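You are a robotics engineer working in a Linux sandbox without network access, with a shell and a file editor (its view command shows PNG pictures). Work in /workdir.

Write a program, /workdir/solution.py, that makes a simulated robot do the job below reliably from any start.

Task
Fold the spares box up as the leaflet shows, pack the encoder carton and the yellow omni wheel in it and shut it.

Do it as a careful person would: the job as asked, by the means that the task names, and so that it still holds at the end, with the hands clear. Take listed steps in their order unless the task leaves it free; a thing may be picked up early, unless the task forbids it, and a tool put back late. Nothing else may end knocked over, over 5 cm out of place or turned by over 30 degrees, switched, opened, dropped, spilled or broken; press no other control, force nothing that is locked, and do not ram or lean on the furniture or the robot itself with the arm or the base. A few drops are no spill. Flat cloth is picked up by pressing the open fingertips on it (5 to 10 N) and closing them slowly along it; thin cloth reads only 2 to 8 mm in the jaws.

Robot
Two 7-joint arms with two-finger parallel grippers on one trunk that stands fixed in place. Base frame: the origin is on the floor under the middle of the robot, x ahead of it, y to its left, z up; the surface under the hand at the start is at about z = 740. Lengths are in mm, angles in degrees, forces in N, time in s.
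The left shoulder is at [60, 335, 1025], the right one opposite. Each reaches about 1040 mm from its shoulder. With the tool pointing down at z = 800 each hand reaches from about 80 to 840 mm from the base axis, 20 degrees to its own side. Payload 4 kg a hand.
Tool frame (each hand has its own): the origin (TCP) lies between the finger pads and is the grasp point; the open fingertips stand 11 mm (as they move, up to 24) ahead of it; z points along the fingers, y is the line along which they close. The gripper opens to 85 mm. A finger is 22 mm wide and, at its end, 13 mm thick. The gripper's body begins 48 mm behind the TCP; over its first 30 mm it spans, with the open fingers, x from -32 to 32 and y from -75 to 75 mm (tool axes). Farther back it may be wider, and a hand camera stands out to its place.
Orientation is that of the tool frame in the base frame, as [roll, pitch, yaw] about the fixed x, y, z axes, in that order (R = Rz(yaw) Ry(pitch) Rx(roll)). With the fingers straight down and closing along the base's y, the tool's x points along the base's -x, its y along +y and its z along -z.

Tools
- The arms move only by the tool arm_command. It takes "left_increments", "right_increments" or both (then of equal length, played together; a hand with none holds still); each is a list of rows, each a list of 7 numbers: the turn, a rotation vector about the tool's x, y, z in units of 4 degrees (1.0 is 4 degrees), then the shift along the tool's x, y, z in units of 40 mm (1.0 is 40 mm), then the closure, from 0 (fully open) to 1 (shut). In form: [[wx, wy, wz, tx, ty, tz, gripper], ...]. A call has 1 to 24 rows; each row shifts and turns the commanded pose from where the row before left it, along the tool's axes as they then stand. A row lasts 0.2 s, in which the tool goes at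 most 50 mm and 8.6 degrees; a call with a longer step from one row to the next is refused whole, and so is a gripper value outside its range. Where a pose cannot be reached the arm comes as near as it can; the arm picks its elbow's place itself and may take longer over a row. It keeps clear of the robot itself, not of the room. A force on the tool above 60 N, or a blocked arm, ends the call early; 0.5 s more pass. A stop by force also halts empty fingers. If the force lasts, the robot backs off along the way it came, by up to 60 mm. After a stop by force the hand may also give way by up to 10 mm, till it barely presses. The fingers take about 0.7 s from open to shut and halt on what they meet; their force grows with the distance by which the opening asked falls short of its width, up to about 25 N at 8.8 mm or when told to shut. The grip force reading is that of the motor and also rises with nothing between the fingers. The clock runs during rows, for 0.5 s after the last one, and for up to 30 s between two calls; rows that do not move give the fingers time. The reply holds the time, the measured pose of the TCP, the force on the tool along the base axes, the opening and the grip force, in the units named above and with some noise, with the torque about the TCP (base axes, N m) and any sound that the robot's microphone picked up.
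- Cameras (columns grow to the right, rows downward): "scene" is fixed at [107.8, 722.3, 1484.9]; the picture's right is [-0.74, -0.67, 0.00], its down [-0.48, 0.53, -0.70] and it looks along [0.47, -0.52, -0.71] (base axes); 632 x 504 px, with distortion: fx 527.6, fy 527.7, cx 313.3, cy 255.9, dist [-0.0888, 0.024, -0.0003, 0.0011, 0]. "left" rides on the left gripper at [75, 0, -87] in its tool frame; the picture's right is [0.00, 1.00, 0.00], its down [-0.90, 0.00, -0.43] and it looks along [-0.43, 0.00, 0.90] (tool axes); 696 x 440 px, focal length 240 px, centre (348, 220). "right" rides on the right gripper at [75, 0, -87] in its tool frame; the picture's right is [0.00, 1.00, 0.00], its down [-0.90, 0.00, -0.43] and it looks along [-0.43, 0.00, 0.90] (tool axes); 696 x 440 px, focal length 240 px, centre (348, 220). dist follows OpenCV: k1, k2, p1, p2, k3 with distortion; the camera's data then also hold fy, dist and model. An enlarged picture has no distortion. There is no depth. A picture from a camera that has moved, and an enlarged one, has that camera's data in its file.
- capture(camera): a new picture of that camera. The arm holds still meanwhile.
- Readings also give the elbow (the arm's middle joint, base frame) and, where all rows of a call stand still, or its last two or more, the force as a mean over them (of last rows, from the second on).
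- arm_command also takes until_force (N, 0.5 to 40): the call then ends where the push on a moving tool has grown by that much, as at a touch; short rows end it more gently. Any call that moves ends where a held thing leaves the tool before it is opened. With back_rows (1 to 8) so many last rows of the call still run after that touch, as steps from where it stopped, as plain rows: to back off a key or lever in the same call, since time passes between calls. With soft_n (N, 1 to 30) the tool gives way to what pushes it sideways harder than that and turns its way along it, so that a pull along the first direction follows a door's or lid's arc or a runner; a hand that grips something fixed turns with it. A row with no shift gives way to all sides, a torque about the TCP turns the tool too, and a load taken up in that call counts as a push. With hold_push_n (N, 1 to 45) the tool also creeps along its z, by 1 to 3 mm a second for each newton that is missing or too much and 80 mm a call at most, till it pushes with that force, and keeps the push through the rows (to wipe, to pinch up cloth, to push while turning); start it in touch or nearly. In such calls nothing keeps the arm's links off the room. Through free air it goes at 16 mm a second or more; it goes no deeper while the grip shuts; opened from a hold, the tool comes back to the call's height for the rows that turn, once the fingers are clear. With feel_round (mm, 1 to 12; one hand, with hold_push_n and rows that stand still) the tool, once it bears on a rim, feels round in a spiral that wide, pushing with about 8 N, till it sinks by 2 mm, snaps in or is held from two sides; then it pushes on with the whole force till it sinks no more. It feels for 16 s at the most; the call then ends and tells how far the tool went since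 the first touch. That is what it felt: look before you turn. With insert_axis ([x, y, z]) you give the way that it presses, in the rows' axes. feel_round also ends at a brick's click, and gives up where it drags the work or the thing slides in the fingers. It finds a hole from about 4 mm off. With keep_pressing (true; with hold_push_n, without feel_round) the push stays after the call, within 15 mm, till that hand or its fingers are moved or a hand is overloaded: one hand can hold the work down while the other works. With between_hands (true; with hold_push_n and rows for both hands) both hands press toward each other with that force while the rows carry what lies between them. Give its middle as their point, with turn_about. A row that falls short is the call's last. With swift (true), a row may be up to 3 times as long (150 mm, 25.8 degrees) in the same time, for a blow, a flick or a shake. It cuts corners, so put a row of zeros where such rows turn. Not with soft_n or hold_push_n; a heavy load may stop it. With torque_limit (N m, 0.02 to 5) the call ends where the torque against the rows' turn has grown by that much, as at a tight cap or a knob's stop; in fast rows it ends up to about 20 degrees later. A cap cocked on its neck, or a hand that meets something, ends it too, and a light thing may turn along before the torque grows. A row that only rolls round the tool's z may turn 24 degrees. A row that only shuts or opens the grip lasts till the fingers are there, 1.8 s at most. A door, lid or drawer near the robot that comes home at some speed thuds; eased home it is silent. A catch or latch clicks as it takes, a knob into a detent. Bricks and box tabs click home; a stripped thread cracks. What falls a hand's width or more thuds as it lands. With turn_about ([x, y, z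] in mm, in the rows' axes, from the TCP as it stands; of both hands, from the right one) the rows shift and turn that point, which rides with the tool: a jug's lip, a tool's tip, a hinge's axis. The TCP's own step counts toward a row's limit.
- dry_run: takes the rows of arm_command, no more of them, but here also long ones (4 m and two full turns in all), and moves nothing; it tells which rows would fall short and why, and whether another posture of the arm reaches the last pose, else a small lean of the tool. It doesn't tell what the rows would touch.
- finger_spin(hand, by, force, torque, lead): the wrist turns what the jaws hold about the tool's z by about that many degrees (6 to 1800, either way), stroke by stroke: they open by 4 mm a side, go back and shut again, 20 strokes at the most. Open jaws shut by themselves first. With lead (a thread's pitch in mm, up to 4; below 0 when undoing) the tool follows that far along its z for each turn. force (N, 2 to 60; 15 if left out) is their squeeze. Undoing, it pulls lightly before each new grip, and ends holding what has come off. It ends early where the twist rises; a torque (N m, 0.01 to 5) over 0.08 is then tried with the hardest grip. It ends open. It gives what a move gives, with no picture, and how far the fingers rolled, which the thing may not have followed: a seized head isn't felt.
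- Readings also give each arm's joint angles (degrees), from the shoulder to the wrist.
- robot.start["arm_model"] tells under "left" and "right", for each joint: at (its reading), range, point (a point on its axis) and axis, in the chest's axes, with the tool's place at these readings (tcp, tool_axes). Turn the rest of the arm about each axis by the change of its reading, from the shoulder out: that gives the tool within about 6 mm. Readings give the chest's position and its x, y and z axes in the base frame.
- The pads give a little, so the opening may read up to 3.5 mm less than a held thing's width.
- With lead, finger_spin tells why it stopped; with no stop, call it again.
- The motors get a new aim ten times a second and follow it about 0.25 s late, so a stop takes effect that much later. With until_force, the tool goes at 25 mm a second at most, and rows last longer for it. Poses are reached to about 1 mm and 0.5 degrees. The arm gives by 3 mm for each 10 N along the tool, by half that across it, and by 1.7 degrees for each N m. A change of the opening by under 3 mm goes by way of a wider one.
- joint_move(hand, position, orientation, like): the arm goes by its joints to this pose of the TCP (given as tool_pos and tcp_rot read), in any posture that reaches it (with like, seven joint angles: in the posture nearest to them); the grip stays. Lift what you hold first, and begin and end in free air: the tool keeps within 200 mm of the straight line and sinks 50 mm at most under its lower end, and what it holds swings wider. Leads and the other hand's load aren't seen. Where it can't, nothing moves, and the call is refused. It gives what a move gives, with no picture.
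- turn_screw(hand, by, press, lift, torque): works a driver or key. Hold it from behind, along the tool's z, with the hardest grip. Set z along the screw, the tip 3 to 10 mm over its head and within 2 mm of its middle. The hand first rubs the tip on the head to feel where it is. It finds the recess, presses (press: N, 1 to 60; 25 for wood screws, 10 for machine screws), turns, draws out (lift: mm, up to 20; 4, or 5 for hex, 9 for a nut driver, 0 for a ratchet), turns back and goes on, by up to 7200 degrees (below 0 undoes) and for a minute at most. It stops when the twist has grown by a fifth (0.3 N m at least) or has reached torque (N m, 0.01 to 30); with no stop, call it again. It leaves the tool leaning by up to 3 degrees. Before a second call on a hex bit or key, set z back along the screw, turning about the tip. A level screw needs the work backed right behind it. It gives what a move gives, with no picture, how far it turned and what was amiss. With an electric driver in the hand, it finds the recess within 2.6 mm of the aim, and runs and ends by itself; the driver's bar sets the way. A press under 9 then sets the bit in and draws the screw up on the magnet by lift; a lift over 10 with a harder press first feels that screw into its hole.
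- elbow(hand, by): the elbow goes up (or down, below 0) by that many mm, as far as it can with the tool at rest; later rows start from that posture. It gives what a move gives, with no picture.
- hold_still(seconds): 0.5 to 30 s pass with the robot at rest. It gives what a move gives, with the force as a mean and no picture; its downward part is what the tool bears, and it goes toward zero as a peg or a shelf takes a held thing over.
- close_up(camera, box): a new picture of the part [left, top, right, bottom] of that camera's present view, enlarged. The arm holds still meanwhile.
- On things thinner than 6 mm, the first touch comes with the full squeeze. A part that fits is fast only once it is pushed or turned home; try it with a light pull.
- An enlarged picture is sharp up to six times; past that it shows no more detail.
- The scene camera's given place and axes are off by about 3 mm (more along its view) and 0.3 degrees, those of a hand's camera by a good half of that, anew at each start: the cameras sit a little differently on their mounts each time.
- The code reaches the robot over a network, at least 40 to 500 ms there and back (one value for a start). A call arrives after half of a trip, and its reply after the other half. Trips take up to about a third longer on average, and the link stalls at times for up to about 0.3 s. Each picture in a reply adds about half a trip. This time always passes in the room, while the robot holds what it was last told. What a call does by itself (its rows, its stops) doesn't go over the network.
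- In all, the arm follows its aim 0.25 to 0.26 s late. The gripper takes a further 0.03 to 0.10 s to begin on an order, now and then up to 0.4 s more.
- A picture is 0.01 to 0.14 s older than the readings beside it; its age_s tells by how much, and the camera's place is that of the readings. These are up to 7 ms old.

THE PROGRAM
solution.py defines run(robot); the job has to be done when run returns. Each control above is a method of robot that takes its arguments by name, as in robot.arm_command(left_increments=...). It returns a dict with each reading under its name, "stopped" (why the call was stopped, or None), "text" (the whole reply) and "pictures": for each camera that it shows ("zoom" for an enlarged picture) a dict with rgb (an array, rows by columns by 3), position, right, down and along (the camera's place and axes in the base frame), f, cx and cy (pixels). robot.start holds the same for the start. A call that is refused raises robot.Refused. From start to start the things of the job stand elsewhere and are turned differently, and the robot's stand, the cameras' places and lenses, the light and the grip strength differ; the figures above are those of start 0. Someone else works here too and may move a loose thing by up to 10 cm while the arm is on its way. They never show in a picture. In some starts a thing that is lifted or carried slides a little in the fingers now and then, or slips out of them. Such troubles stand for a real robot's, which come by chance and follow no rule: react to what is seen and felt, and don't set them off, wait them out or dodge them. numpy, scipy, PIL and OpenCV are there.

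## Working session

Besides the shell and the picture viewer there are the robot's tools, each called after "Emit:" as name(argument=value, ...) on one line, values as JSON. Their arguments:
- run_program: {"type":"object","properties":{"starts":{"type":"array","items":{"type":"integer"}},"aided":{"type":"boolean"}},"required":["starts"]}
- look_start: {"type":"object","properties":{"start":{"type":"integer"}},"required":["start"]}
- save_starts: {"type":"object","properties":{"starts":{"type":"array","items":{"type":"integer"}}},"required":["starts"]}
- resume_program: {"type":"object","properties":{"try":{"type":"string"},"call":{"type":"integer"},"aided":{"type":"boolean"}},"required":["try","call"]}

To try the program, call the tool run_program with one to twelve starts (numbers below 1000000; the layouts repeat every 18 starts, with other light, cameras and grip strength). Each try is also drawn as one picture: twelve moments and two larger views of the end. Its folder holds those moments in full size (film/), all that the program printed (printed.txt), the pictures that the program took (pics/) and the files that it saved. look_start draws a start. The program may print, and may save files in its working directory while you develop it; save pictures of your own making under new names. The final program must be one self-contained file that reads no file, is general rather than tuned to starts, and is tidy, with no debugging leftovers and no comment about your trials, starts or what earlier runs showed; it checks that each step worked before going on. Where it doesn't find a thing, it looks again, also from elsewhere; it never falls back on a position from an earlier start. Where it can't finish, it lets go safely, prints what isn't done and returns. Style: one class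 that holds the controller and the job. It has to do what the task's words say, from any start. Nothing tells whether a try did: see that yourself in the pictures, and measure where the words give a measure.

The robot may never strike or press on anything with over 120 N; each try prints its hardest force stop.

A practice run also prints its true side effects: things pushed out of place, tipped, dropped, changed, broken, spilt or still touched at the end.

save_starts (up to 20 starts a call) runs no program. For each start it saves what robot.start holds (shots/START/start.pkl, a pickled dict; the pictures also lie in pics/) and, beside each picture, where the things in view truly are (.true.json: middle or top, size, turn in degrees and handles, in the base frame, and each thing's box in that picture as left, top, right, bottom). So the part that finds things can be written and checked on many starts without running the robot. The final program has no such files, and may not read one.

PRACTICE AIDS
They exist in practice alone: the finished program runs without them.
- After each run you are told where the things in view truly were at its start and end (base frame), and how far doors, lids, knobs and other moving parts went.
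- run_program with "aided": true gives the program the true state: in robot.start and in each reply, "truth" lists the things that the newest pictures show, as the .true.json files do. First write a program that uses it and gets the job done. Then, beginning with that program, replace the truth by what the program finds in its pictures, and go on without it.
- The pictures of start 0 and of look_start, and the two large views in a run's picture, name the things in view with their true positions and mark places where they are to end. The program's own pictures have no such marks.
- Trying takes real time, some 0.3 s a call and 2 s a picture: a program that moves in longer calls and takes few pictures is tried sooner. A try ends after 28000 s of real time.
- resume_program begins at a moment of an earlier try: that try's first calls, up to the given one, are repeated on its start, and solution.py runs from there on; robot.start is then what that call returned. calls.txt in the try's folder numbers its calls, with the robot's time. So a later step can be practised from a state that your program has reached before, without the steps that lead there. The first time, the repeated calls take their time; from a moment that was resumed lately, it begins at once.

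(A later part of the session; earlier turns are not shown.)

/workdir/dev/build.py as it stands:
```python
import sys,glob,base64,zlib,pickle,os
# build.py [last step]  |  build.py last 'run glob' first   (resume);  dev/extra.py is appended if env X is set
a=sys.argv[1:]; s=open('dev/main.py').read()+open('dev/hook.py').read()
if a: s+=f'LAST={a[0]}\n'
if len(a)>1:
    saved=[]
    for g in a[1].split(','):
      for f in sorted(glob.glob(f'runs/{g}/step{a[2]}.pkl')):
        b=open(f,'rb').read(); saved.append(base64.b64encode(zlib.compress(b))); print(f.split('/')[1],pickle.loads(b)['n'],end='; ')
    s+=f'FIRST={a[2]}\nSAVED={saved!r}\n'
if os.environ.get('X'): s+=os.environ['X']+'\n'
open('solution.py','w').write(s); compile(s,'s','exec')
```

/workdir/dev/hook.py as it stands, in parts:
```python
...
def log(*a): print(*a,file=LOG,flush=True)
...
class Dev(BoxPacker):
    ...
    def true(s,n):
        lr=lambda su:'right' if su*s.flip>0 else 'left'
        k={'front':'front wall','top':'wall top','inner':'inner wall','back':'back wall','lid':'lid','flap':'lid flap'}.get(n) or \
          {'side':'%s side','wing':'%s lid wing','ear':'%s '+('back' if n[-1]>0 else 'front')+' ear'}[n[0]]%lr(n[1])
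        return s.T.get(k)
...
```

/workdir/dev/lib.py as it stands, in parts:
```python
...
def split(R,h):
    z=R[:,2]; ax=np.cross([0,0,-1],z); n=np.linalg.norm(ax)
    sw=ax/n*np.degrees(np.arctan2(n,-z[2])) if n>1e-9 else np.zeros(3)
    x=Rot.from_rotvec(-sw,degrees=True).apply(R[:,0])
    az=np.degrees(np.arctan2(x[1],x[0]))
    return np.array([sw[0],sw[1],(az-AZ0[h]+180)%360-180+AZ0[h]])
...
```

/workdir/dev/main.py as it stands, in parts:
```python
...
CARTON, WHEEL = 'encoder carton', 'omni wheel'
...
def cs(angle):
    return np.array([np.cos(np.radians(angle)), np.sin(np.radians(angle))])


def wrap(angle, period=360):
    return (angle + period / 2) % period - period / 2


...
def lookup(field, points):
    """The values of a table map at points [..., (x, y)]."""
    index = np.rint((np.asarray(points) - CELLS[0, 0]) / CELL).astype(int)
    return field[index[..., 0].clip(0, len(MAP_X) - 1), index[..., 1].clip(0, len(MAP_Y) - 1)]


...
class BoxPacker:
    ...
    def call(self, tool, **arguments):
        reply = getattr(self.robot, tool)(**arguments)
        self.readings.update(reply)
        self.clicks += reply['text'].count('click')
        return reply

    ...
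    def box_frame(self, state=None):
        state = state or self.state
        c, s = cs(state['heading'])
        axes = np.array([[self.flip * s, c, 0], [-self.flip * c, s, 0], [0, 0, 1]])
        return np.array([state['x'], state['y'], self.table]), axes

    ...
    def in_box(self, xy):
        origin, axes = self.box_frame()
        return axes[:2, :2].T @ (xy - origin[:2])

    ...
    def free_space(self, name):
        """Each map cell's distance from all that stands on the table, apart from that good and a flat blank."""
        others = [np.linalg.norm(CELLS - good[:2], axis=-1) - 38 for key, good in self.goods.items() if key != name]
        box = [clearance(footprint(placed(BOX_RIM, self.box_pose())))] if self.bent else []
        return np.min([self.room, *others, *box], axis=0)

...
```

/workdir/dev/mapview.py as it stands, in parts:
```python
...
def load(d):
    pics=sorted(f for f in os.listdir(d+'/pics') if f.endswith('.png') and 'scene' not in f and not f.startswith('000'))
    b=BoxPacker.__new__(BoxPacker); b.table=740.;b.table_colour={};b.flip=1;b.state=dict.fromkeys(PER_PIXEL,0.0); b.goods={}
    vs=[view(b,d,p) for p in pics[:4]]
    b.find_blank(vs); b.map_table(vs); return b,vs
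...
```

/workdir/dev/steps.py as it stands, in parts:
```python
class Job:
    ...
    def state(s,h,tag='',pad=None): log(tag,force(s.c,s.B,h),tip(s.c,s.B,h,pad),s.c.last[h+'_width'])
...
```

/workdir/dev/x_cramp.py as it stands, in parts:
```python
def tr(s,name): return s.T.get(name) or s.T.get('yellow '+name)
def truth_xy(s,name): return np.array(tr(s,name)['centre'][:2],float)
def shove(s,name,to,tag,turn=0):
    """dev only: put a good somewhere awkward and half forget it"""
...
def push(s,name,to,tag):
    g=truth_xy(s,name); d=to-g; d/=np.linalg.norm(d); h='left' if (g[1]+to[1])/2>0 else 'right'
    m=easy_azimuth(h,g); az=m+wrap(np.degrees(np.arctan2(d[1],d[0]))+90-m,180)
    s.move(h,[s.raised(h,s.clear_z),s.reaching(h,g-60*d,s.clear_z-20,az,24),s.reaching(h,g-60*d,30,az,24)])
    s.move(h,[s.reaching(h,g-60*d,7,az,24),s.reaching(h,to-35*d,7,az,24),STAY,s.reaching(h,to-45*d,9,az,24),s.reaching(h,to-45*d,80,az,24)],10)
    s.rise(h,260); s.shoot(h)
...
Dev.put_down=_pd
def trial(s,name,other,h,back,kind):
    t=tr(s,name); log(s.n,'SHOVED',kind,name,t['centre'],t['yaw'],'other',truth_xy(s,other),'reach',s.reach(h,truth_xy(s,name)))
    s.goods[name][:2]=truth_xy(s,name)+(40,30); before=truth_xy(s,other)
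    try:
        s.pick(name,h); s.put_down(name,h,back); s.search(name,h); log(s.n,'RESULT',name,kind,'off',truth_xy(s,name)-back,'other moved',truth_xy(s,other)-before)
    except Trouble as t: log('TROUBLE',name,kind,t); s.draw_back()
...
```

```bash
cd /workdir && cp dev/main_076.py solution.py; for r in runs/079_*; do echo "## $r"; grep -E "SHOVED|PUT|RESULT|TROUBLE|skip|reach" $r/log.txt | cut -c1-170; done
```

```text
## runs/079_start104
21 PUT encoder carton left [550.9 135.1  68.7] -> [630. 290.] w 39.1 [-0.  -0.  68.7] dropped False
54 PUT encoder carton left [630.1 290.9  69. ] -> [ 310. -220.] w 39.5 [-0. -0. 69.] dropped False
skip encoder carton shoulder [ 265. -375.]
79 SHOVED other encoder carton [326.0, -273.0, 749.0] -159.0 other [ 343. -319.] reach 33.13000567495328
91 PUT encoder carton right [ 325.9 -272.    20.8] -> [ 325. -205.] w 64.5 [ -0.   -0.  -69.2] dropped False
101 PUT encoder carton right [ 325.3 -204.9   20.8] -> [ 309.9 -221.4] w 39.4 [-0.  -0.  20.8] dropped False
103 RESULT encoder carton other off [-0.9 -0.6] other moved [0. 0.]
116 SHOVED shoulder omni wheel [265.0, -374.0, 748.0] -46.0 other [ 309. -222.] reach -31.323216432685058
128 PUT omni wheel right [ 267.  -374.4   42.7] -> [ 320. -375.] w 55.9 [  6.7  -1.3 -15. ] dropped False
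138 PUT omni wheel right [ 318.9 -374.8  152.9] -> [ 343. -319.] w 55.9 [ -0.  -0. -90.] dropped False
140 RESULT omni wheel shoulder off [0. 3.] other moved [0. 0.]
157 SHOVED other omni wheel [325.0, -265.0, 748.0] 77.0 other [ 308. -220.] reach 34.08940147331492
169 PUT omni wheel right [ 325.3 -265.3   77.2] -> [ 342.5 -317. ] w 56.0 [ -0.  -0. -75.] dropped False
171 RESULT omni wheel other off [0.5 1. ] other moved [0. 0.]
## runs/079_start13
21 PUT encoder carton left [303.9 182.8  69.7] -> [320. 315.] w 39.4 [-0.  -0.  69.7] dropped False
46 PUT encoder carton left [319.7 314.3  69.6] -> [ 410. -260.] w 39.2 [-0.  -0.  69.6] dropped False
67 SHOVED shoulder encoder carton [266.0, -373.0, 749.0] -115.0 other [ 310. -202.] reach -30.524464435581393
79 PUT encoder carton right [ 265.1 -372.5   65.3] -> [ 320. -375.] w 71.2 [ 7.1 -1.3 -9.7] dropped False
89 PUT encoder carton right [ 320.4 -374.3   67.4] -> [ 409.7 -260.3] w 39.3 [  -0.    -0.  -112.6] dropped False
91 RESULT encoder carton shoulder off [-0.7  0.3] other moved [0. 0.]
112 SHOVED other encoder carton [348.0, -232.0, 749.0] -115.0 other [ 309. -202.] reach 65.864349017665
124 PUT encoder carton right [ 347.5 -230.4   65.5] -> [ 400. -270.] w 64.3 [ -0.   -0.  -24.5] dropped False
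134 PUT encoder carton right [ 404.1 -269.    65.6] -> [ 410.6 -259.4] w 39.2 [  -0.    -0.  -114.4] dropped False
136 RESULT encoder carton other off [-0.6 -1.6] other moved [0. 1.]
149 SHOVED shoulder omni wheel [264.0, -375.0, 748.0] 32.0 other [ 410. -261.] reach -32.11541663701948
161 PUT omni wheel right [ 266.5 -374.9   38.7] -> [ 320. -375.] w 56.3 [  6.7  -1.3 -15. ] dropped False
171 PUT omni wheel right [ 320.3 -374.9   51.7] -> [ 309. -202.] w 55.1 [ -0.  -0. -90.] dropped False
173 RESULT omni wheel shoulder off [0. 1.] other moved [0. 0.]
191 SHOVED other omni wheel [373.0, -238.0, 748.0] 7.0 other [ 414. -264.] reach 87.68582514353591
203 PUT omni wheel right [ 372.6 -237.5   73.5] -> [ 310.2 -201.5] w 55.9 [ -0.  -0. -30.] dropped False
205 RESULT omni wheel other off [ 0.8 -0.5] other moved [0. 0.]
## runs/079_start3
33 PUT omni wheel right [ 334.9 -240.5  138.6] -> [320. 325.] w 55.6 [ -0.  -0. -90.] dropped False
skip encoder carton shoulder [265. 375.]
77 SHOVED other encoder carton [361.0, 339.0, 749.0] -70.0 other [316. 323.] reach 61.02657689978139
89 PUT encoder carton left [359.7 338.8 110.2] -> [425. 355.] w 64.4 [-0.  -0.  20.2] dropped False
99 PUT encoder carton left [425.9 355.5 110.2] -> [463.5 375.2] w 39.2 [ -0.   -0.  110.2] dropped False
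101 RESULT encoder carton other off [ 0.5 -1.2] other moved [-1. -1.]
114 SHOVED shoulder omni wheel [261.0, 295.0, 748.0] 79.0 other [464. 374.] reach -35.058544945147815
126 PUT omni wheel left [262.1 294.8  30.6] -> [320. 295.] w 55.8 [  7.5  -1.5 -15. ] dropped False
136 PUT omni wheel left [319.  296.9 128.8] -> [316. 323.] w 55.4 [-0. -0. 90.] dropped False
138 RESULT omni wheel shoulder off [ 0. -1.] other moved [0. 0.]
155 SHOVED other omni wheel [420.0, 359.0, 748.0] 67.0 other [466. 375.] reach 120.79911308094978
167 PUT omni wheel left [420.2 358.2 128.1] -> [316.1 322.4] w 55.4 [-0. -0. 15.] dropped False
169 RESULT omni wheel other off [ 0.9 -0.4] other moved [0. 0.]
```

```bash
cd /workdir && python3 - <<'E'
s=open('dev/x_cramp.py').read()
s=s[:s.index('def trial(')]+'''
def world(s,u,v): o,a=s.box_frame(); return (o+a@(u,v,0))[:2]
def beside_box(s,name,mode):
    su=-1 if lookup(s.on_top,world(s,-170,0))>35 and lookup(s.free_space(name),world(s,-170,-20))>60 else 1
    hd=s.state['heading']
    if mode=='side45':
        shove(s,name,world(s,su*(84+54),-10),mode,hd+45)
    elif mode=='side':
        shove(s,name,world(s,su*(84+72),-10 if name==CARTON else 45),mode,hd); push(s,name,world(s,su*(84+(22 if name==CARTON else 37)),-10 if name==CARTON else 45),mode)
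    else:
        shove(s,name,world(s,20,-58-72),mode,hd+90); push(s,name,world(s,20,-58-(22 if name==CARTON else 37)),mode)
    t=tr(s,name); log(s.n,'SHOVED',mode,name,s.in_box(truth_xy(s,name)),wrap(t['yaw']-hd,180))
    s.goods[name][:2]=truth_xy(s,name)+(-20,-60*np.sign(cs(hd)[1]))
def modes(s): return [('side45','front'),('side','side'),('front','side')][int(s.robot.start['left_tool_pos'][0]*10)%3]
def pack_carton(s): log('MODES',modes(s)); beside_box(s,CARTON,modes(s)[0]); BoxPacker.pack_carton(s)
def pack_wheel(s): beside_box(s,WHEEL,modes(s)[1]); BoxPacker.pack_wheel(s)
Dev.pack_carton=pack_carton; Dev.pack_wheel=pack_wheel
'''
open('dev/x_cramp2.py','w').write(s)
import pickle,glob
for f in sorted(glob.glob('shots/*/start.pkl'),key=lambda f:int(f.split('/')[1])):
    print(f.split('/')[1],int(pickle.load(open(f,'rb'))['left_tool_pos'][0]*10)%3,end='; ')
E
X="$(cat dev/x_cramp2.py)" python3 dev/build.py
```

```text
0 1; 1 1; 2 2; 3 1; 4 0; 5 2; 6 1; 7 1; 8 0; 9 0; 10 1; 11 2; 12 2; 13 0; 14 2; 15 2; 16 2; 17 1; 
```

Emit:
run_program(starts=[4,13,10,17,12,15], aided=true)

```text
start 4: the program ran to its end; ended at 595 s after 308 calls; force stops 0; side effects: none; picture: runs/080_start4/film.png
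truly, at the start (base frame, mm): spares box middle [522.0, 66.0, 741.0], turned -26.0 degrees; encoder carton middle [387.0, 325.0, 749.0], turned 167.0 degrees; spares box inside top [522.0, 67.0, 743.0], turned -26.0 degrees; yellow omni wheel middle [442.0, -159.0, 748.0], turned 131.0 degrees; spares box left lid wing middle [507.0, 249.0, 741.0], turned to 0.0 degrees (shut 90.0, open 0.0); spares box left back ear middle [463.0, 184.0, 741.0], turned to 0.0 degrees (shut 90.0, open 0.0); spares box lid middle [590.0, 205.0, 741.0], turned to -0.0 degrees (shut 90.0, open 0.0); spares box back wall middle [557.0, 138.0, 741.0], turned to -0.0 degrees (shut 90.0, open 0.0); spares box lid flap middle [621.0, 269.0, 741.0], turned to 0.0 degrees (shut 90.0, open 0.0); spares box inner wall middle [463.0, -54.0, 741.0], turned to 0.0 degrees (shut 90.0, open 0.0); spares box left side middle [427.0, 112.0, 741.0], turned to -0.0 degrees (shut 90.0, open 0.0); spares box wall top middle [475.0, -30.0, 741.0], turned to -0.0 degrees (shut 90.0, open 0.0); spares box front wall middle [486.0, -6.0, 741.0], turned to -0.0 degrees (shut 90.0, open 0.0); spares box left front ear middle [391.0, 38.0, 741.0], turned to -0.0 degrees (shut 90.0, open 0.0); spares box right front ear middle [580.0, -54.0, 741.0], turned to -0.0 degrees (shut 90.0, open 0.0); spares box right lid wing middle [675.0, 166.0, 741.0], turned to 0.0 degrees (shut 90.0, open 0.0)
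truly, at the end (base frame, mm): spares box middle [482.0, 32.0, 741.0], turned 0.0 degrees; orange ball middle [530.0, -352.0, 765.0], turned 123.0 degrees; ball dish middle [530.0, -352.0, 749.0], turned -60.0 degrees
truly, parts that move: spares box left lid wing turns from 90 (shut) to 0 (open) degrees: 0 at the start, 0 to 165.9 on the way, 96.2 at the end; spares box left back ear turns from 90 (shut) to 0 (open) degrees: 0 at the start, -50.9 to 157.2 on the way, 89.4 at the end; spares box lid turns from 90 (shut) to 0 (open) degrees: -0 at the start, -0.3 to 92.2 on the way, 92.2 at the end; spares box back wall turns from 90 (shut) to 0 (open) degrees: -0 at the start, -0.2 to 90.5 on the way, 87.3 at the end; spares box lid flap turns from 90 (shut) to 0 (open) degrees: 0 at the start, 0 to 111.7 on the way, 87.3 at the end; spares box inner wall turns from 90 (shut) to 0 (open) degrees: 0 at the start, -1.6 to 109.9 on the way, 96.5 at the end; spares box left side turns from 90 (shut) to 0 (open) degrees: -0 at the start, -0 to 152.5 on the way, 90 at the end; spares box wall top turns from 90 (shut) to 0 (open) degrees: -0 at the start, -0 to 102.4 on the way, 82.6 at the end
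The box is folded, packed and shut.

start 13: the program ran to its end; ended at 618 s after 309 calls; force stops 0; side effects: none; picture: runs/080_start13/film.png
truly, at the start (base frame, mm): spares box middle [492.0, 23.0, 741.0], turned -33.0 degrees; encoder carton middle [304.0, 183.0, 749.0], turned -110.0 degrees; spares box inside top [493.0, 25.0, 743.0], turned -33.0 degrees; yellow omni wheel middle [310.0, -202.0, 748.0], turned -61.0 degrees; spares box left lid wing middle [500.0, 207.0, 741.0], turned to 0.0 degrees (shut 90.0, open 0.0); spares box left back ear middle [448.0, 147.0, 741.0], turned to 0.0 degrees (shut 90.0, open 0.0); orange ball middle [539.0, -219.0, 765.0], turned 56.0 degrees; spares box lid middle [578.0, 153.0, 741.0], turned to -0.0 degrees (shut 90.0, open 0.0); spares box lid flap middle [616.0, 212.0, 741.0], turned to 0.0 degrees (shut 90.0, open 0.0); spares box inner wall middle [419.0, -88.0, 741.0], turned to 0.0 degrees (shut 90.0, open 0.0); spares box wall top middle [434.0, -66.0, 741.0], turned to -0.0 degrees (shut 90.0, open 0.0); ball dish middle [539.0, -219.0, 749.0], turned -127.0 degrees; spares box front wall middle [448.0, -44.0, 741.0], turned to -0.0 degrees (shut 90.0, open 0.0); spares box right front ear middle [535.0, -103.0, 741.0], turned to -0.0 degrees (shut 90.0, open 0.0); spares box back wall middle [536.0, 90.0, 741.0], turned to -0.0 degrees (shut 90.0, open 0.0); spares box left side middle [404.0, 81.0, 741.0], turned to -0.0 degrees (shut 90.0, open 0.0)
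truly, at the end (base frame, mm): spares box middle [470.0, 20.0, 741.0], turned 1.0 degrees; orange ball middle [539.0, -219.0, 765.0], turned 56.0 degrees; ball dish middle [539.0, -219.0, 749.0], turned -127.0 degrees
truly, parts that move: spares box left lid wing turns from 90 (shut) to 0 (open) degrees: 0 at the start, 0 to 165 on the way, 95.6 at the end; spares box left back ear turns from 90 (shut) to 0 (open) degrees: 0 at the start, -55.5 to 151.7 on the way, 89.4 at the end; spares box lid turns from 90 (shut) to 0 (open) degrees: -0 at the start, -0.3 to 92.3 on the way, 92.3 at the end; spares box lid flap turns from 90 (shut) to 0 (open) degrees: 0 at the start, 0 to 107.6 on the way, 87.2 at the end; spares box inner wall turns from 90 (shut) to 0 (open) degrees: 0 at the start, -1.5 to 109.1 on the way, 95.9 at the end; spares box wall top turns from 90 (shut) to 0 (open) degrees: -0 at the start, -0 to 104.1 on the way, 83.2 at the end; spares box front wall turns from 90 (shut) to 0 (open) degrees: -0 at the start, -0.1 to 89.9 on the way, 89.4 at the end; spares box right front ear turns from 90 (shut) to 0 (open) degrees: -0 at the start, -27.9 to 157 on the way, 89.6 at the end
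The box is folded, packed and shut.

start 10: the program ran to its end; ended at 548 s after 265 calls; force stops 0; side effects: none; picture: runs/080_start10/film.png
truly, at the start (base frame, mm): spares box middle [478.0, 19.0, 741.0], turned -165.0 degrees; encoder carton middle [619.0, 439.0, 749.0], turned 108.0 degrees; spares box inside top [478.0, 17.0, 743.0], turned -165.0 degrees; yellow omni wheel middle [452.0, -339.0, 748.0], turned -55.0 degrees; spares box lid flap middle [535.0, -200.0, 741.0], turned to 0.0 degrees (shut 90.0, open 0.0); spares box lid middle [517.0, -132.0, 741.0], turned to -0.0 degrees (shut 90.0, open 0.0); spares box right lid wing middle [427.0, -158.0, 741.0], turned to 0.0 degrees (shut 90.0, open 0.0); spares box inner wall middle [444.0, 148.0, 741.0], turned to 0.0 degrees (shut 90.0, open 0.0); spares box left lid wing middle [608.0, -111.0, 741.0], turned to 0.0 degrees (shut 90.0, open 0.0); spares box wall top middle [451.0, 122.0, 741.0], turned to -0.0 degrees (shut 90.0, open 0.0); spares box back wall middle [498.0, -59.0, 741.0], turned to -0.0 degrees (shut 90.0, open 0.0); orange ball middle [630.0, -300.0, 765.0], turned 102.0 degrees; spares box left front ear middle [559.0, 125.0, 741.0], turned to -0.0 degrees (shut 90.0, open 0.0); spares box front wall middle [458.0, 96.0, 741.0], turned to -0.0 degrees (shut 90.0, open 0.0); spares box right back ear middle [396.0, -85.0, 741.0], turned to 0.0 degrees (shut 90.0, open 0.0); ball dish middle [630.0, -300.0, 749.0], turned -81.0 degrees
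truly, at the end (base frame, mm): spares box middle [498.0, -2.0, 741.0], turned -177.0 degrees; encoder carton middle [548.0, 3.0, 752.0], turned 92.0 degrees; spares box inside top [498.0, -4.0, 743.0], turned -177.0 degrees; yellow omni wheel middle [656.0, -39.0, 748.0], turned -49.0 degrees; spares box lid flap middle [506.0, -185.0, 846.0], turned to 45.8 degrees (shut 90.0, open 0.0); orange ball middle [630.0, -300.0, 765.0], turned 102.0 degrees; ball dish middle [630.0, -300.0, 749.0], turned -81.0 degrees; spares box right lid wing middle [429.0, -135.0, 813.0], turned to 97.2 degrees (shut 90.0, open 0.0); spares box lid middle [504.0, -139.0, 798.0], turned to 0.5 degrees (shut 90.0, open 0.0)
truly, parts that move: spares box lid flap turns from 90 (shut) to 0 (open) degrees: 0 at the start, 0 to 94 on the way, 45.8 at the end; spares box lid turns from 90 (shut) to 0 (open) degrees: -0 at the start, -0.3 to 14 on the way, 0.5 at the end; spares box right lid wing turns from 90 (shut) to 0 (open) degrees: 0 at the start, 0 to 166.7 on the way, 97.2 at the end; spares box inner wall turns from 90 (shut) to 0 (open) degrees: 0 at the start, 0 to 109.6 on the way, 96.1 at the end; spares box left lid wing turns from 90 (shut) to 0 (open) degrees: 0 at the start, 0 to 166.7 on the way, 91.8 at the end; spares box wall top turns from 90 (shut) to 0 (open) degrees: -0 at the start, -0 to 103.7 on the way, 83 at the end; spares box back wall turns from 90 (shut) to 0 (open) degrees: -0 at the start, -0.2 to 81.3 on the way, 34.4 at the end; spares box left front ear turns from 90 (shut) to 0 (open) degrees: -0 at the start, -26.7 to 154.5 on the way, 89.6 at the end
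Stopped: out of reach. Not done: packing the wheel, shutting the box.

start 17: the program ran to its end; ended at 661 s after 294 calls; force stops 0; side effects: none; picture: runs/080_start17/film.png
truly, at the start (base frame, mm): spares box middle [351.0, -15.0, 741.0], turned -28.0 degrees; encoder carton middle [327.0, 329.0, 749.0], turned 38.0 degrees; spares box inside top [352.0, -13.0, 743.0], turned -28.0 degrees; yellow omni wheel middle [371.0, -308.0, 748.0], turned -48.0 degrees; spares box lid flap middle [456.0, 185.0, 741.0], turned to 0.0 degrees (shut 90.0, open 0.0); spares box lid middle [423.0, 123.0, 741.0], turned to -0.0 degrees (shut 90.0, open 0.0); spares box right lid wing middle [508.0, 81.0, 741.0], turned to 0.0 degrees (shut 90.0, open 0.0); orange ball middle [609.0, -373.0, 765.0], turned 87.0 degrees; spares box left lid wing middle [342.0, 169.0, 741.0], turned to 0.0 degrees (shut 90.0, open 0.0); spares box back wall middle [389.0, 56.0, 741.0], turned to -0.0 degrees (shut 90.0, open 0.0); ball dish middle [609.0, -373.0, 749.0], turned -96.0 degrees; spares box right back ear middle [481.0, 7.0, 741.0], turned to 0.0 degrees (shut 90.0, open 0.0); spares box left back ear middle [295.0, 105.0, 741.0], turned to 0.0 degrees (shut 90.0, open 0.0); spares box right front ear middle [406.0, -136.0, 741.0], turned to -0.0 degrees (shut 90.0, open 0.0); leaflet middle [767.0, 4.0, 873.0], turned -90.0 degrees; spares box right side middle [444.0, -64.0, 741.0], turned to -0.0 degrees (shut 90.0, open 0.0)
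truly, at the end (base frame, mm): spares box middle [474.0, 9.0, 741.0], turned 0.0 degrees; encoder carton middle [523.0, 8.0, 752.0], turned -90.0 degrees; spares box inside top [474.0, 10.0, 743.0], turned 0.0 degrees; yellow omni wheel middle [318.0, 50.0, 748.0], turned 132.0 degrees; orange ball middle [609.0, -373.0, 765.0], turned 87.0 degrees; ball dish middle [609.0, -373.0, 749.0], turned -96.0 degrees; spares box lid flap middle [473.0, 191.0, 846.0], turned to 46.4 degrees (shut 90.0, open 0.0); spares box left lid wing middle [399.0, 139.0, 813.0], turned to 97.0 degrees (shut 90.0, open 0.0); spares box lid middle [474.0, 146.0, 798.0], turned to 0.4 degrees (shut 90.0, open 0.0); duct tape middle [780.0, 450.0, 764.0], turned -90.0 degrees; spares box right lid wing middle [550.0, 139.0, 813.0], turned to 92.3 degrees (shut 90.0, open 0.0); sticky notes middle [790.0, -550.0, 745.0], turned -76.0 degrees
truly, parts that move: spares box lid flap turns from 90 (shut) to 0 (open) degrees: 0 at the start, 0 to 94.5 on the way, 46.4 at the end; spares box lid turns from 90 (shut) to 0 (open) degrees: -0 at the start, -0.2 to 14 on the way, 0.4 at the end; spares box right lid wing turns from 90 (shut) to 0 (open) degrees: 0 at the start, 0 to 166.3 on the way, 92.3 at the end; spares box left lid wing turns from 90 (shut) to 0 (open) degrees: 0 at the start, 0 to 165.9 on the way, 97 at the end; spares box back wall turns from 90 (shut) to 0 (open) degrees: -0 at the start, -0.2 to 81.5 on the way, 34.5 at the end; spares box right back ear turns from 90 (shut) to 0 (open) degrees: 0 at the start, -27.9 to 156.5 on the way, 85.8 at the end; spares box left back ear turns from 90 (shut) to 0 (open) degrees: 0 at the start, -40.6 to 156.2 on the way, 85.5 at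 the end; spares box right front ear turns from 90 (shut) to 0 (open) degrees: -0 at the start, -27.9 to 154.7 on the way, 89.6 at the end
Stopped: out of reach. Not done: packing the wheel, shutting the box.

start 12: the program ran to its end; ended at 515 s after 263 calls; force stops 0; side effects: none; picture: runs/080_start12/film.png
truly, at the start (base frame, mm): spares box middle [390.0, -86.0, 741.0], turned -3.0 degrees; encoder carton middle [376.0, 287.0, 749.0], turned 90.0 degrees; spares box inside top [390.0, -84.0, 743.0], turned -3.0 degrees; yellow omni wheel middle [382.0, -317.0, 748.0], turned 135.0 degrees; orange ball middle [497.0, -328.0, 765.0], turned 92.0 degrees; spares box right lid wing middle [492.0, 67.0, 741.0], turned to 0.0 degrees (shut 90.0, open 0.0); spares box right front ear middle [491.0, -173.0, 741.0], turned to -0.0 degrees (shut 90.0, open 0.0); spares box right back ear middle [499.0, -11.0, 741.0], turned to 0.0 degrees (shut 90.0, open 0.0); ball dish middle [497.0, -328.0, 749.0], turned -91.0 degrees; spares box inner wall middle [383.0, -219.0, 741.0], turned to 0.0 degrees (shut 90.0, open 0.0); spares box wall top middle [384.0, -193.0, 741.0], turned to -0.0 degrees (shut 90.0, open 0.0); spares box lid middle [398.0, 69.0, 741.0], turned to -0.0 degrees (shut 90.0, open 0.0); spares box front wall middle [386.0, -166.0, 741.0], turned to -0.0 degrees (shut 90.0, open 0.0); spares box lid flap middle [401.0, 140.0, 741.0], turned to 0.0 degrees (shut 90.0, open 0.0); spares box right side middle [495.0, -91.0, 741.0], turned to -0.0 degrees (shut 90.0, open 0.0); spares box back wall middle [394.0, -5.0, 741.0], turned to -0.0 degrees (shut 90.0, open 0.0)
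truly, at the end (base frame, mm): spares box middle [464.0, -14.0, 741.0], turned 0.0 degrees; encoder carton middle [514.0, -21.0, 752.0], turned 91.0 degrees; spares box inside top [464.0, -13.0, 743.0], turned 0.0 degrees; yellow omni wheel middle [308.0, 27.0, 748.0], turned -89.0 degrees; orange ball middle [497.0, -328.0, 765.0], turned 92.0 degrees; ball dish middle [497.0, -328.0, 749.0], turned -91.0 degrees; spares box lid flap middle [462.0, 168.0, 847.0], turned to 46.7 degrees (shut 90.0, open 0.0); spares box lid middle [463.0, 123.0, 798.0], turned to 0.5 degrees (shut 90.0, open 0.0); spares box left lid wing middle [388.0, 115.0, 813.0], turned to 98.5 degrees (shut 90.0, open 0.0); spares box right lid wing middle [539.0, 116.0, 813.0], turned to 91.2 degrees (shut 90.0, open 0.0)
truly, parts that move: spares box right lid wing turns from 90 (shut) to 0 (open) degrees: 0 at the start, 0 to 165.4 on the way, 91.2 at the end; spares box right front ear turns from 90 (shut) to 0 (open) degrees: -0 at the start, -27.9 to 157.1 on the way, 89.6 at the end; spares box right back ear turns from 90 (shut) to 0 (open) degrees: 0 at the start, -27.9 to 156.4 on the way, 84.9 at the end; spares box inner wall turns from 90 (shut) to 0 (open) degrees: 0 at the start, 0 to 109.8 on the way, 96.6 at the end; spares box wall top turns from 90 (shut) to 0 (open) degrees: -0 at the start, -0 to 104.6 on the way, 82.5 at the end; spares box lid turns from 90 (shut) to 0 (open) degrees: -0 at the start, -0.3 to 13.8 on the way, 0.5 at the end; spares box front wall turns from 90 (shut) to 0 (open) degrees: -0 at the start, -0.1 to 90.5 on the way, 89.4 at the end; spares box lid flap turns from 90 (shut) to 0 (open) degrees: 0 at the start, 0 to 96.4 on the way, 46.7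 at the end
Stopped: out of reach. Not done: packing the wheel, shutting the box.

start 15: the program ran to its end; ended at 559 s after 260 calls; force stops 0; side effects: none; picture: runs/080_start15/film.png
truly, at the start (base frame, mm): spares box middle [464.0, -99.0, 741.0], turned 180.0 degrees; encoder carton middle [416.0, 211.0, 749.0], turned 123.0 degrees; spares box inside top [464.0, -101.0, 743.0], turned 180.0 degrees; yellow omni wheel middle [292.0, -497.0, 748.0], turned 161.0 degrees; spares box left front ear middle [569.0, -17.0, 741.0], turned to -0.0 degrees (shut 90.0, open 0.0); spares box inner wall middle [464.0, 34.0, 741.0], turned to 0.0 degrees (shut 90.0, open 0.0); spares box wall top middle [464.0, 8.0, 741.0], turned to -0.0 degrees (shut 90.0, open 0.0); spares box front wall middle [464.0, -19.0, 741.0], turned to -0.0 degrees (shut 90.0, open 0.0); spares box left side middle [569.0, -99.0, 741.0], turned to -0.0 degrees (shut 90.0, open 0.0); leaflet middle [787.0, -97.0, 873.0], turned -88.0 degrees; spares box right front ear middle [359.0, -17.0, 741.0], turned to -0.0 degrees (shut 90.0, open 0.0); spares box left back ear middle [569.0, -179.0, 741.0], turned to 0.0 degrees (shut 90.0, open 0.0); spares box right side middle [359.0, -99.0, 741.0], turned to -0.0 degrees (shut 90.0, open 0.0); spares box back wall middle [464.0, -179.0, 741.0], turned to -0.0 degrees (shut 90.0, open 0.0); orange ball middle [456.0, -405.0, 765.0], turned 106.0 degrees; spares box right back ear middle [359.0, -179.0, 741.0], turned to 0.0 degrees (shut 90.0, open 0.0)
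truly, at the end (base frame, mm): spares box middle [477.0, -53.0, 741.0], turned 176.0 degrees; encoder carton middle [527.0, -51.0, 752.0], turned 86.0 degrees; spares box inside top [477.0, -55.0, 743.0], turned 176.0 degrees; yellow omni wheel middle [320.0, -90.0, 748.0], turned 164.0 degrees; orange ball middle [456.0, -405.0, 765.0], turned 106.0 degrees; ball dish middle [456.0, -405.0, 749.0], turned -77.0 degrees; spares box lid flap middle [465.0, -236.0, 845.0], turned to 47.0 degrees (shut 90.0, open 0.0); spares box lid middle [468.0, -191.0, 797.0], turned to 0.5 degrees (shut 90.0, open 0.0); spares box right lid wing middle [394.0, -179.0, 812.0], turned to 98.0 degrees (shut 90.0, open 0.0); spares box left lid wing middle [545.0, -188.0, 812.0], turned to 91.8 degrees (shut 90.0, open 0.0)
truly, parts that move: spares box left front ear turns from 90 (shut) to 0 (open) degrees: -0 at the start, -27 to 157.1 on the way, 89.6 at the end; spares box inner wall turns from 90 (shut) to 0 (open) degrees: 0 at the start, -1.1 to 110.2 on the way, 98.1 at the end; spares box wall top turns from 90 (shut) to 0 (open) degrees: -0 at the start, -0 to 101.7 on the way, 80.9 at the end; spares box front wall turns from 90 (shut) to 0 (open) degrees: -0 at the start, -0.1 to 89.9 on the way, 89.5 at the end; spares box left side turns from 90 (shut) to 0 (open) degrees: -0 at the start, -0 to 145.9 on the way, 89.7 at the end; spares box right front ear turns from 90 (shut) to 0 (open) degrees: -0 at the start, -54.6 to 157.6 on the way, 89.6 at the end; spares box left back ear turns from 90 (shut) to 0 (open) degrees: 0 at the start, -27 to 157.2 on the way, 85.7 at the end; spares box right side turns from 90 (shut) to 0 (open) degrees: -0 at the start, -0 to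 153.5 on the way, 89.6 at the end
Stopped: out of reach. Not done: packing the wheel, shutting the box.
```

```bash
cd /workdir && cp dev/main_076.py solution.py; for r in runs/080_*; do echo "## $r"; sed -n '/step 6/,$p' $r/log.txt | grep -E "MODES|SHOVED|PUT|RETRY|TROUBLE|skip|reach|shut|!!" | grep -v "changed by as much" | cut -c1-170; done
```

```text
## runs/080_start10
MODES ('side', 'side')
215 SHOVED side encoder carton [96.3 -9.3] 1.0936657518559514
228 PUT encoder carton left [602.8  10.4  92.4] -> [665.  10.] w 65.2 [-0.  -0.   2.4] dropped False
   !! 260 536.8 ['right hand out of reach, approached as far as the arm can: row 15 (row 15: the arm would meet the other arm; short by 38.0 mm and 0.0 degrees)']
## runs/080_start12
MODES ('front', 'side')
214 SHOVED front encoder carton [ 20.4 -69.8] -89.45069920206697
TROUBLE moved leaflet 11 223 [751.0, -66.0, 873.0] [757.0, -68.0, 873.0]
227 PUT encoder carton right [486.9 -92.5   0. ] -> [ 485. -160.] w 64.6 [ -0.  -0. -90.] dropped False
   !! 259 503.8 ['left hand out of reach, approached as far as the arm can: row 19 (row 19: the arm would meet the other arm; short by 4.0 mm and 1.0 degrees)']
## runs/080_start13
MODES ('side45', 'front')
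227 SHOVED side45 encoder carton [-137.5  -11.3] 45.48175282641802
265 SHOVED front omni wheel [ 20.2 -85.1] -60.55460139311823
== step 8 shut_box from call 280
304 shut True 90 {'back': 87.3, 'lid': 92.3, 'flap': 87.2}
## runs/080_start15
MODES ('front', 'side')
211 SHOVED front encoder carton [ 19.6 -70.3] 87.92592605873551
224 PUT encoder carton left [500.8  25.3 176.6] -> [510.  90.] w 64.7 [-0.  -0.  86.6] dropped False
   !! 256 549.5 ['right hand out of reach, approached as far as the arm can: row 11 (row 11: the arm would meet the other arm; short by 19.0 mm and 0.0 degrees)']
## runs/080_start17
MODES ('side', 'side')
207 SHOVED side encoder carton [-95.5 -10.1] 0.7150769821533345
220 PUT encoder carton right [368.2  -8.5  91.3] -> [320. -25.] w 65.0 [-0.  -0.   1.3] dropped False
230 PUT encoder carton right [330.5 -25.   91.6] -> [320. -25.] w 65.0 [-0.  -0.   1.6] dropped False
RETRY place_carton () 1
   !! 290 649.8 ['left hand out of reach, approached as far as the arm can: row 11 (row 11: the arm would meet the other arm; short by 23.0 mm and 0.0 degrees)']
## runs/080_start4
MODES ('side45', 'front')
225 SHOVED side45 encoder carton [138.1 -11.2] 45.21066669166714
263 SHOVED front omni wheel [ 20.4 -80. ] -46.71391436726998
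== step 8 shut_box from call 278
303 shut True 90 {'back': 87.3, 'lid': 92.2, 'flap': 87.3}
```

```bash
cd /workdir && sed -n '/SHOVED side enc/,/step 7/p' runs/080_start17/log.txt | cut -c1-200; python3 - <<'E'
import json,glob
for s in (3,12):
    for f in glob.glob(f'shots/{s}/pics/*scene*.true.json'):
        j=json.load(open(f)); 
        for t in (j if isinstance(j,list) else j.get('things',[])):
            if 'leaflet' in t['name']: print(s,t)
E
```

```text
207 SHOVED side encoder carton [-95.5 -10.1] 0.7150769821533345
210 encoder carton [375.4  -8.   91.3  31.5] ([380.0, -9.0, 749.0], -88.0) [-100.1   -9.1]
212 encoder carton [368.2  -8.5  91.3  16.5] ([380.0, -9.0, 749.0], -88.0) [-107.3   -9.4]
   !! 217 504.9 ["stopped in row 1 (right hand): the force on the tool changed by as much as was asked; the commanded pose now lies on the row's line, as far along as t"]
220 PUT encoder carton right [368.2  -8.5  91.3] -> [320. -25.] w 65.0 [-0.  -0.   1.3] dropped False
222 encoder carton [330.5 -25.   91.6  39.7] ([331.0, -25.0, 749.0], -88.0) [-145.3  -25. ]
   !! 227 525.9 ["stopped in row 1 (right hand): the force on the tool changed by as much as was asked; the commanded pose now lies on the row's line, as far along as t"]
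230 PUT encoder carton right [330.5 -25.   91.6] -> [320. -25.] w 65.0 [-0.  -0.   1.6] dropped False
232 encoder carton [320.5 -25.2  91.6  39.8] ([321.0, -25.0, 749.0], -88.0) [-155.4  -25. ]
   !! 237 547.4 ["stopped in row 2 (right hand): the force on the tool changed by as much as was asked; the commanded pose now lies on the row's line, as far along as t"]
242 555s look 0.03 [483.1   4.8  91.8] err [ 0.1 -0.2 -0.2]
242 encoder carton [500.8   5.2  90.9  39.5] ([501.0, 6.0, 752.0], -89.0) [17.7 -0.1]
RETRY place_carton () 1
245 558s look 0.04 [483.1   4.8  91.8] err [ 0.1 -0.2 -0.2]
245 encoder carton [500.9   5.5  91.   39.7] ([501.0, 6.0, 752.0], -89.0) [17.7  0.1]
   !! 251 573.5 ["stopped in row 6 (left hand): the force on the tool changed by as much as was asked; the commanded pose now lies on the row's line, as far along as th"]
258 587s look 0.03 [483.6   6.   92. ] err [-0.4 -0.  -0. ]
258 encoder carton [507.4   8.4  91.1  39.4] ([508.0, 9.0, 752.0], -89.0) [23.9  1.6]
   !! 264 601.1 ["stopped in row 2 (right hand): the force on the tool changed by as much as was asked; the commanded pose now lies on the row's line, as far along as t"]
269 607s look 0.04 [475.4   8.4  90.3] err [-0.6  0.4  0.3]
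269 encoder carton [509.    8.   91.8  39.1] ([509.0, 9.0, 752.0], -88.0) [33.5 -0.5]
275 618s look 0.03 [473.5   8.3  90.2] err [-0.5 -0.7  0.2]
275 encoder carton [522.5   7.3  90.2  38.9] ([523.0, 8.0, 752.0], -90.0) [49.  -1.1]
== step 7 pack_wheel from call 275
3 {'name': 'leaflet', 'centre': [714.0, 240.0, 873.0], 'size': [420.0, 193.0, 265.0], 'yaw': -85.0, 'tilt': 0, 'foot_top_z': [740.0, 1005.0], 'box': [-13, 106, 211, 411]}
```

View /workdir/runs/080_start12/film.png

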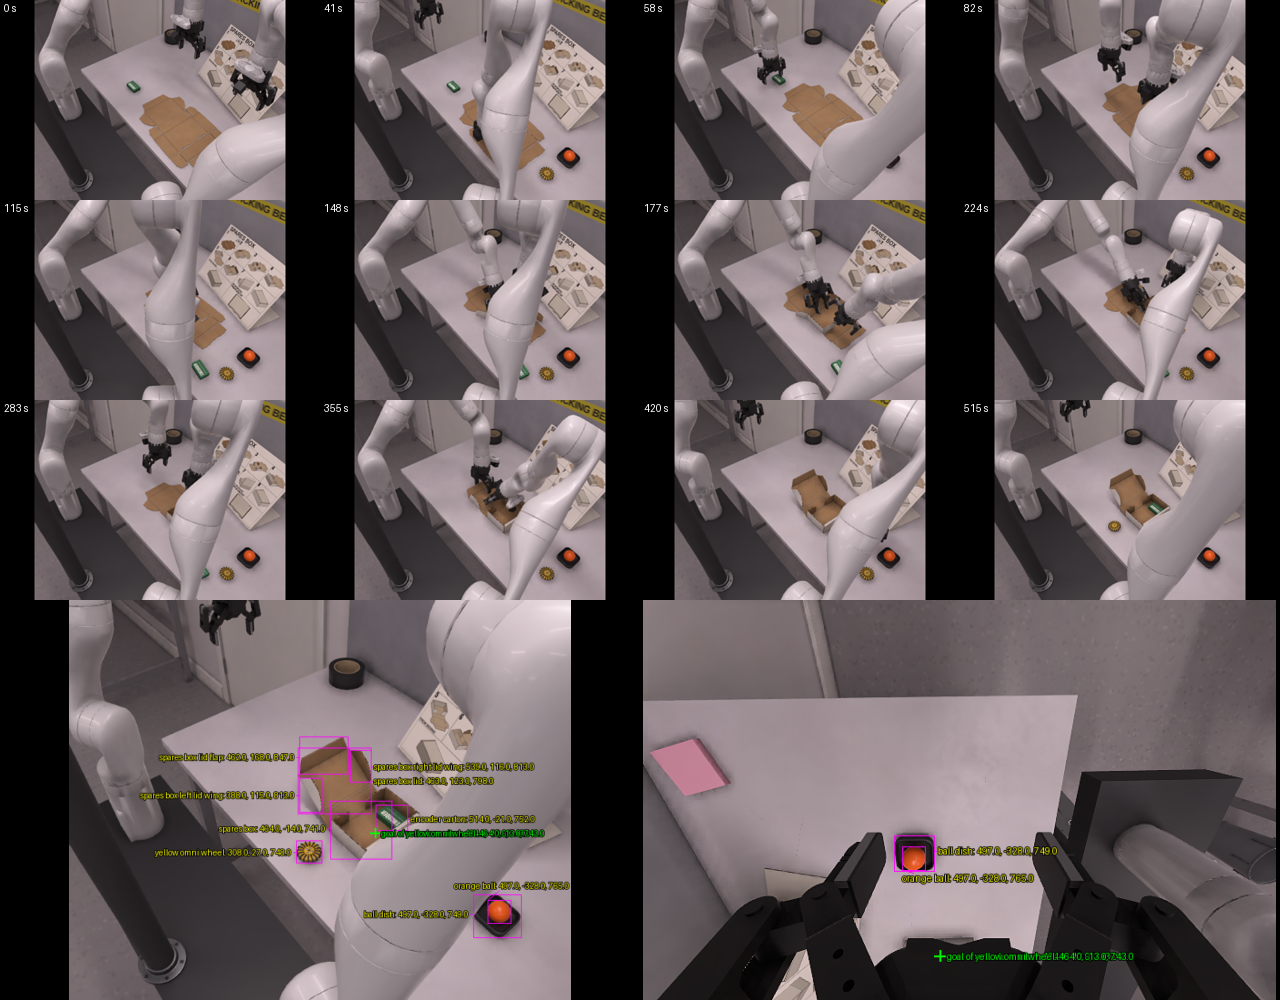

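```bash
cd /workdir && awk '$1>=246 && $1<=269' runs/080_start17/forces.txt | cut -c1-120; cat > dev/x_leaf.py <<'E'
_mb=Dev.move_both
def mb(s,ways,*a,**k):
    r=_mb(s,ways,*a,**k); fn=next(f.name for f in _tb.extract_stack()[::-1] if f.name not in ('mb','call','move','move_both','together','<listcomp>'))
    if fn in ('look','calibrate','fold_panel','fold_ear','square_sides','drag','break_crease') and s.readings['time']>20:
        s.call('capture',camera='scene'); t=s.T.get('leaflet'); log('  leaf',s.n,fn,t and (t['centre'][:2],t['yaw'],t['t']==s.n))
    return r
Dev.move_both=mb
E
X="$(cat dev/x_leaf.py)" python3 dev/build.py 3
```

```text
246 561.0 press r [0.  0.3 0.5] 44.0 hold 0
247 562.6 press r [-0.6 -0.4  4.4] 44.4 hold 5
248 564.0 press r [-1.8 -0.8  8.1] 44.8 hold 8
249 565.4 press r [-2.  -0.9 10.3] 44.9 hold 9
250 569.8 nudge l [-0.1  1.1  0.3] 0.0 hold 10
251 573.5 nudge l [-0.4  0.2  1. ] 0.0 hold 1
252 574.7 after_stop r [ 0.2 -1.3  8.7] 44.5 hold 9
253 576.7 nudge l [-0.5 -0.5  3.5] 0.0 hold 8
254 579.1 rise l [-0.4  0.9 -0.7] 0.0 hold 8
255 583.2 stand_aside l [ 0.7 -0.1 -0.3] 85.2 hold 8
256 584.7 rise r [ 0.4  1.1 -0.7] 44.0 hold -1
257 586.6 look r [-0.2 -0.3  0. ] 85.3
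259 589.5 pick r [-1.   0.2 -0.5] 85.3
260 592.5 grip r [-0.9 -1.1  4.1] 53.2
261 594.5 grip r [2.2 0.1 8.7] 39.7
262 595.9 grip r [ 0.1  0.2 -0.4] 39.7
263 597.9 carry r [ 0.3  0.3 -0.3] 39.7
264 601.1 carry r [-0.1 -0.7  1.1] 39.7
265 602.7 release r [-0.1  0.2  0. ] 45.8
266 603.9 release r [ 0.3 -0.  -0.2] 45.8
267 605.2 rise r [-0.2  0.2  1. ] 45.8
268 606.7 look r [ 0.5  0.2 -0.6] 85.1
```

Emit:
run_program(starts=[12,75], aided=true)

```text
start 12: the program ran to its end; ended at 251 s after 153 calls; force stops 0; side effects: none; picture: runs/081_start12/film.png
truly, at the start (base frame, mm): spares box middle [390.0, -86.0, 741.0], turned -3.0 degrees; encoder carton middle [376.0, 287.0, 749.0], turned 90.0 degrees; spares box inside top [390.0, -84.0, 743.0], turned -3.0 degrees; yellow omni wheel middle [382.0, -317.0, 748.0], turned 135.0 degrees; orange ball middle [497.0, -328.0, 765.0], turned 92.0 degrees; spares box right lid wing middle [492.0, 67.0, 741.0], turned to 0.0 degrees (shut 90.0, open 0.0); spares box right front ear middle [491.0, -173.0, 741.0], turned to -0.0 degrees (shut 90.0, open 0.0); spares box right back ear middle [499.0, -11.0, 741.0], turned to 0.0 degrees (shut 90.0, open 0.0); ball dish middle [497.0, -328.0, 749.0], turned -91.0 degrees; spares box inner wall middle [383.0, -219.0, 741.0], turned to 0.0 degrees (shut 90.0, open 0.0); spares box wall top middle [384.0, -193.0, 741.0], turned to -0.0 degrees (shut 90.0, open 0.0); spares box lid middle [398.0, 69.0, 741.0], turned to -0.0 degrees (shut 90.0, open 0.0); spares box front wall middle [386.0, -166.0, 741.0], turned to -0.0 degrees (shut 90.0, open 0.0); spares box lid flap middle [401.0, 140.0, 741.0], turned to 0.0 degrees (shut 90.0, open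 0.0); spares box right side middle [495.0, -91.0, 741.0], turned to -0.0 degrees (shut 90.0, open 0.0); spares box back wall middle [394.0, -5.0, 741.0], turned to -0.0 degrees (shut 90.0, open 0.0)
truly, at the end (base frame, mm): spares box middle [467.0, -6.0, 742.0], turned 1.0 degrees; encoder carton middle [310.0, -248.0, 749.0], turned 78.0 degrees; spares box inside top [467.0, -4.0, 743.0], turned 1.0 degrees; yellow omni wheel middle [382.0, -317.0, 748.0], turned 135.0 degrees; orange ball middle [497.0, -328.0, 765.0], turned 92.0 degrees; ball dish middle [497.0, -328.0, 749.0], turned -91.0 degrees; spares box lid flap middle [464.0, 220.0, 742.0], turned to 0.0 degrees (shut 90.0, open 0.0); spares box left lid wing middle [371.0, 151.0, 742.0], turned to 0.0 degrees (shut 90.0, open 0.0); spares box lid middle [465.0, 149.0, 742.0], turned to 0.0 degrees (shut 90.0, open 0.0)
truly, parts that move: spares box right lid wing turns from 90 (shut) to 0 (open) degrees: 0 at the start, 0 to 0.1 on the way, 0.1 at the end; spares box right front ear turns from 90 (shut) to 0 (open) degrees: -0 at the start, -27.9 to 156.8 on the way, 85.5 at the end; spares box right back ear turns from 90 (shut) to 0 (open) degrees: 0 at the start, -27.9 to 154.7 on the way, 84.2 at the end; spares box inner wall turns from 90 (shut) to 0 (open) degrees: 0 at the start, 0 to 0 on the way, 0 at the end; spares box wall top turns from 90 (shut) to 0 (open) degrees: -0 at the start, -0 to 0.7 on the way, 0.7 at the end; spares box lid turns from 90 (shut) to 0 (open) degrees: -0 at the start, -0.2 to -0 on the way, 0 at the end; spares box front wall turns from 90 (shut) to 0 (open) degrees: -0 at the start, -0.1 to 0.1 on the way, -0 at the end; spares box lid flap turns from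 90 (shut) to 0 (open) degrees: 0 at the start, 0 to 0 on the way, 0 at the end
The box is folded, packed and shut.

start 75: the program ran to its end; ended at 248 s after 156 calls; force stops 0; side effects: none; picture: runs/081_start75/film.png
truly, at the start (base frame, mm): spares box middle [471.0, 153.0, 741.0], turned -178.0 degrees; encoder carton middle [464.0, 374.0, 749.0], turned -167.0 degrees; spares box inside top [471.0, 152.0, 743.0], turned -178.0 degrees; yellow omni wheel middle [336.0, -239.0, 748.0], turned 156.0 degrees; spares box right lid wing middle [381.0, -7.0, 741.0], turned to 0.0 degrees (shut 90.0, open 0.0); spares box inner wall middle [468.0, 287.0, 741.0], turned to 0.0 degrees (shut 90.0, open 0.0); spares box wall top middle [468.0, 260.0, 741.0], turned to -0.0 degrees (shut 90.0, open 0.0); leaflet middle [713.0, 240.0, 873.0], turned -85.0 degrees; spares box right back ear middle [368.0, 71.0, 741.0], turned to 0.0 degrees (shut 90.0, open 0.0); spares box front wall middle [469.0, 234.0, 741.0], turned to -0.0 degrees (shut 90.0, open 0.0); spares box lid middle [475.0, -2.0, 741.0], turned to -0.0 degrees (shut 90.0, open 0.0); spares box left front ear middle [574.0, 238.0, 741.0], turned to -0.0 degrees (shut 90.0, open 0.0); spares box lid flap middle [477.0, -72.0, 741.0], turned to 0.0 degrees (shut 90.0, open 0.0); spares box back wall middle [473.0, 73.0, 741.0], turned to -0.0 degrees (shut 90.0, open 0.0); spares box right side middle [366.0, 150.0, 741.0], turned to -0.0 degrees (shut 90.0, open 0.0); spares box right front ear middle [364.0, 233.0, 741.0], turned to -0.0 degrees (shut 90.0, open 0.0)
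truly, at the end (base frame, mm): spares box middle [447.0, 90.0, 742.0], turned 179.0 degrees; encoder carton middle [464.0, 374.0, 749.0], turned -167.0 degrees; spares box inside top [446.0, 88.0, 743.0], turned 179.0 degrees; yellow omni wheel middle [318.0, 329.0, 748.0], turned 170.0 degrees; spares box inner wall middle [449.0, 223.0, 742.0], turned to -0.0 degrees (shut 90.0, open 0.0); spares box wall top middle [449.0, 197.0, 742.0], turned to 0.5 degrees (shut 90.0, open 0.0); spares box front wall middle [448.0, 170.0, 742.0], turned to -0.0 degrees (shut 90.0, open 0.0); spares box right front ear middle [392.0, 146.0, 768.0], turned to 86.4 degrees (shut 90.0, open 0.0); leaflet middle [722.0, 240.0, 873.0], turned -85.0 degrees; spares box left front ear middle [504.0, 143.0, 770.0], turned to 87.4 degrees (shut 90.0, open 0.0)
truly, parts that move: spares box right lid wing turns from 90 (shut) to 0 (open) degrees: 0 at the start, 0 to 0 on the way, 0 at the end; spares box inner wall turns from 90 (shut) to 0 (open) degrees: 0 at the start, 0 to 0 on the way, -0 at the end; spares box wall top turns from 90 (shut) to 0 (open) degrees: -0 at the start, -0 to 0.5 on the way, 0.5 at the end; spares box right back ear turns from 90 (shut) to 0 (open) degrees: 0 at the start, -51.4 to 154.1 on the way, 84.4 at the end; spares box front wall turns from 90 (shut) to 0 (open) degrees: -0 at the start, -0.1 to 0.2 on the way, -0 at the end; spares box lid turns from 90 (shut) to 0 (open) degrees: -0 at the start, -0.2 to -0 on the way, 0 at the end; spares box left front ear turns from 90 (shut) to 0 (open) degrees: -0 at the start, -27.9 to 156.6 on the way, 87.4 at the end; spares box lid flap turns from 90 (shut) to 0 (open) degrees: 0 at the start, 0 to 0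 on the way, 0 at the end
The box is folded, packed and shut.
```

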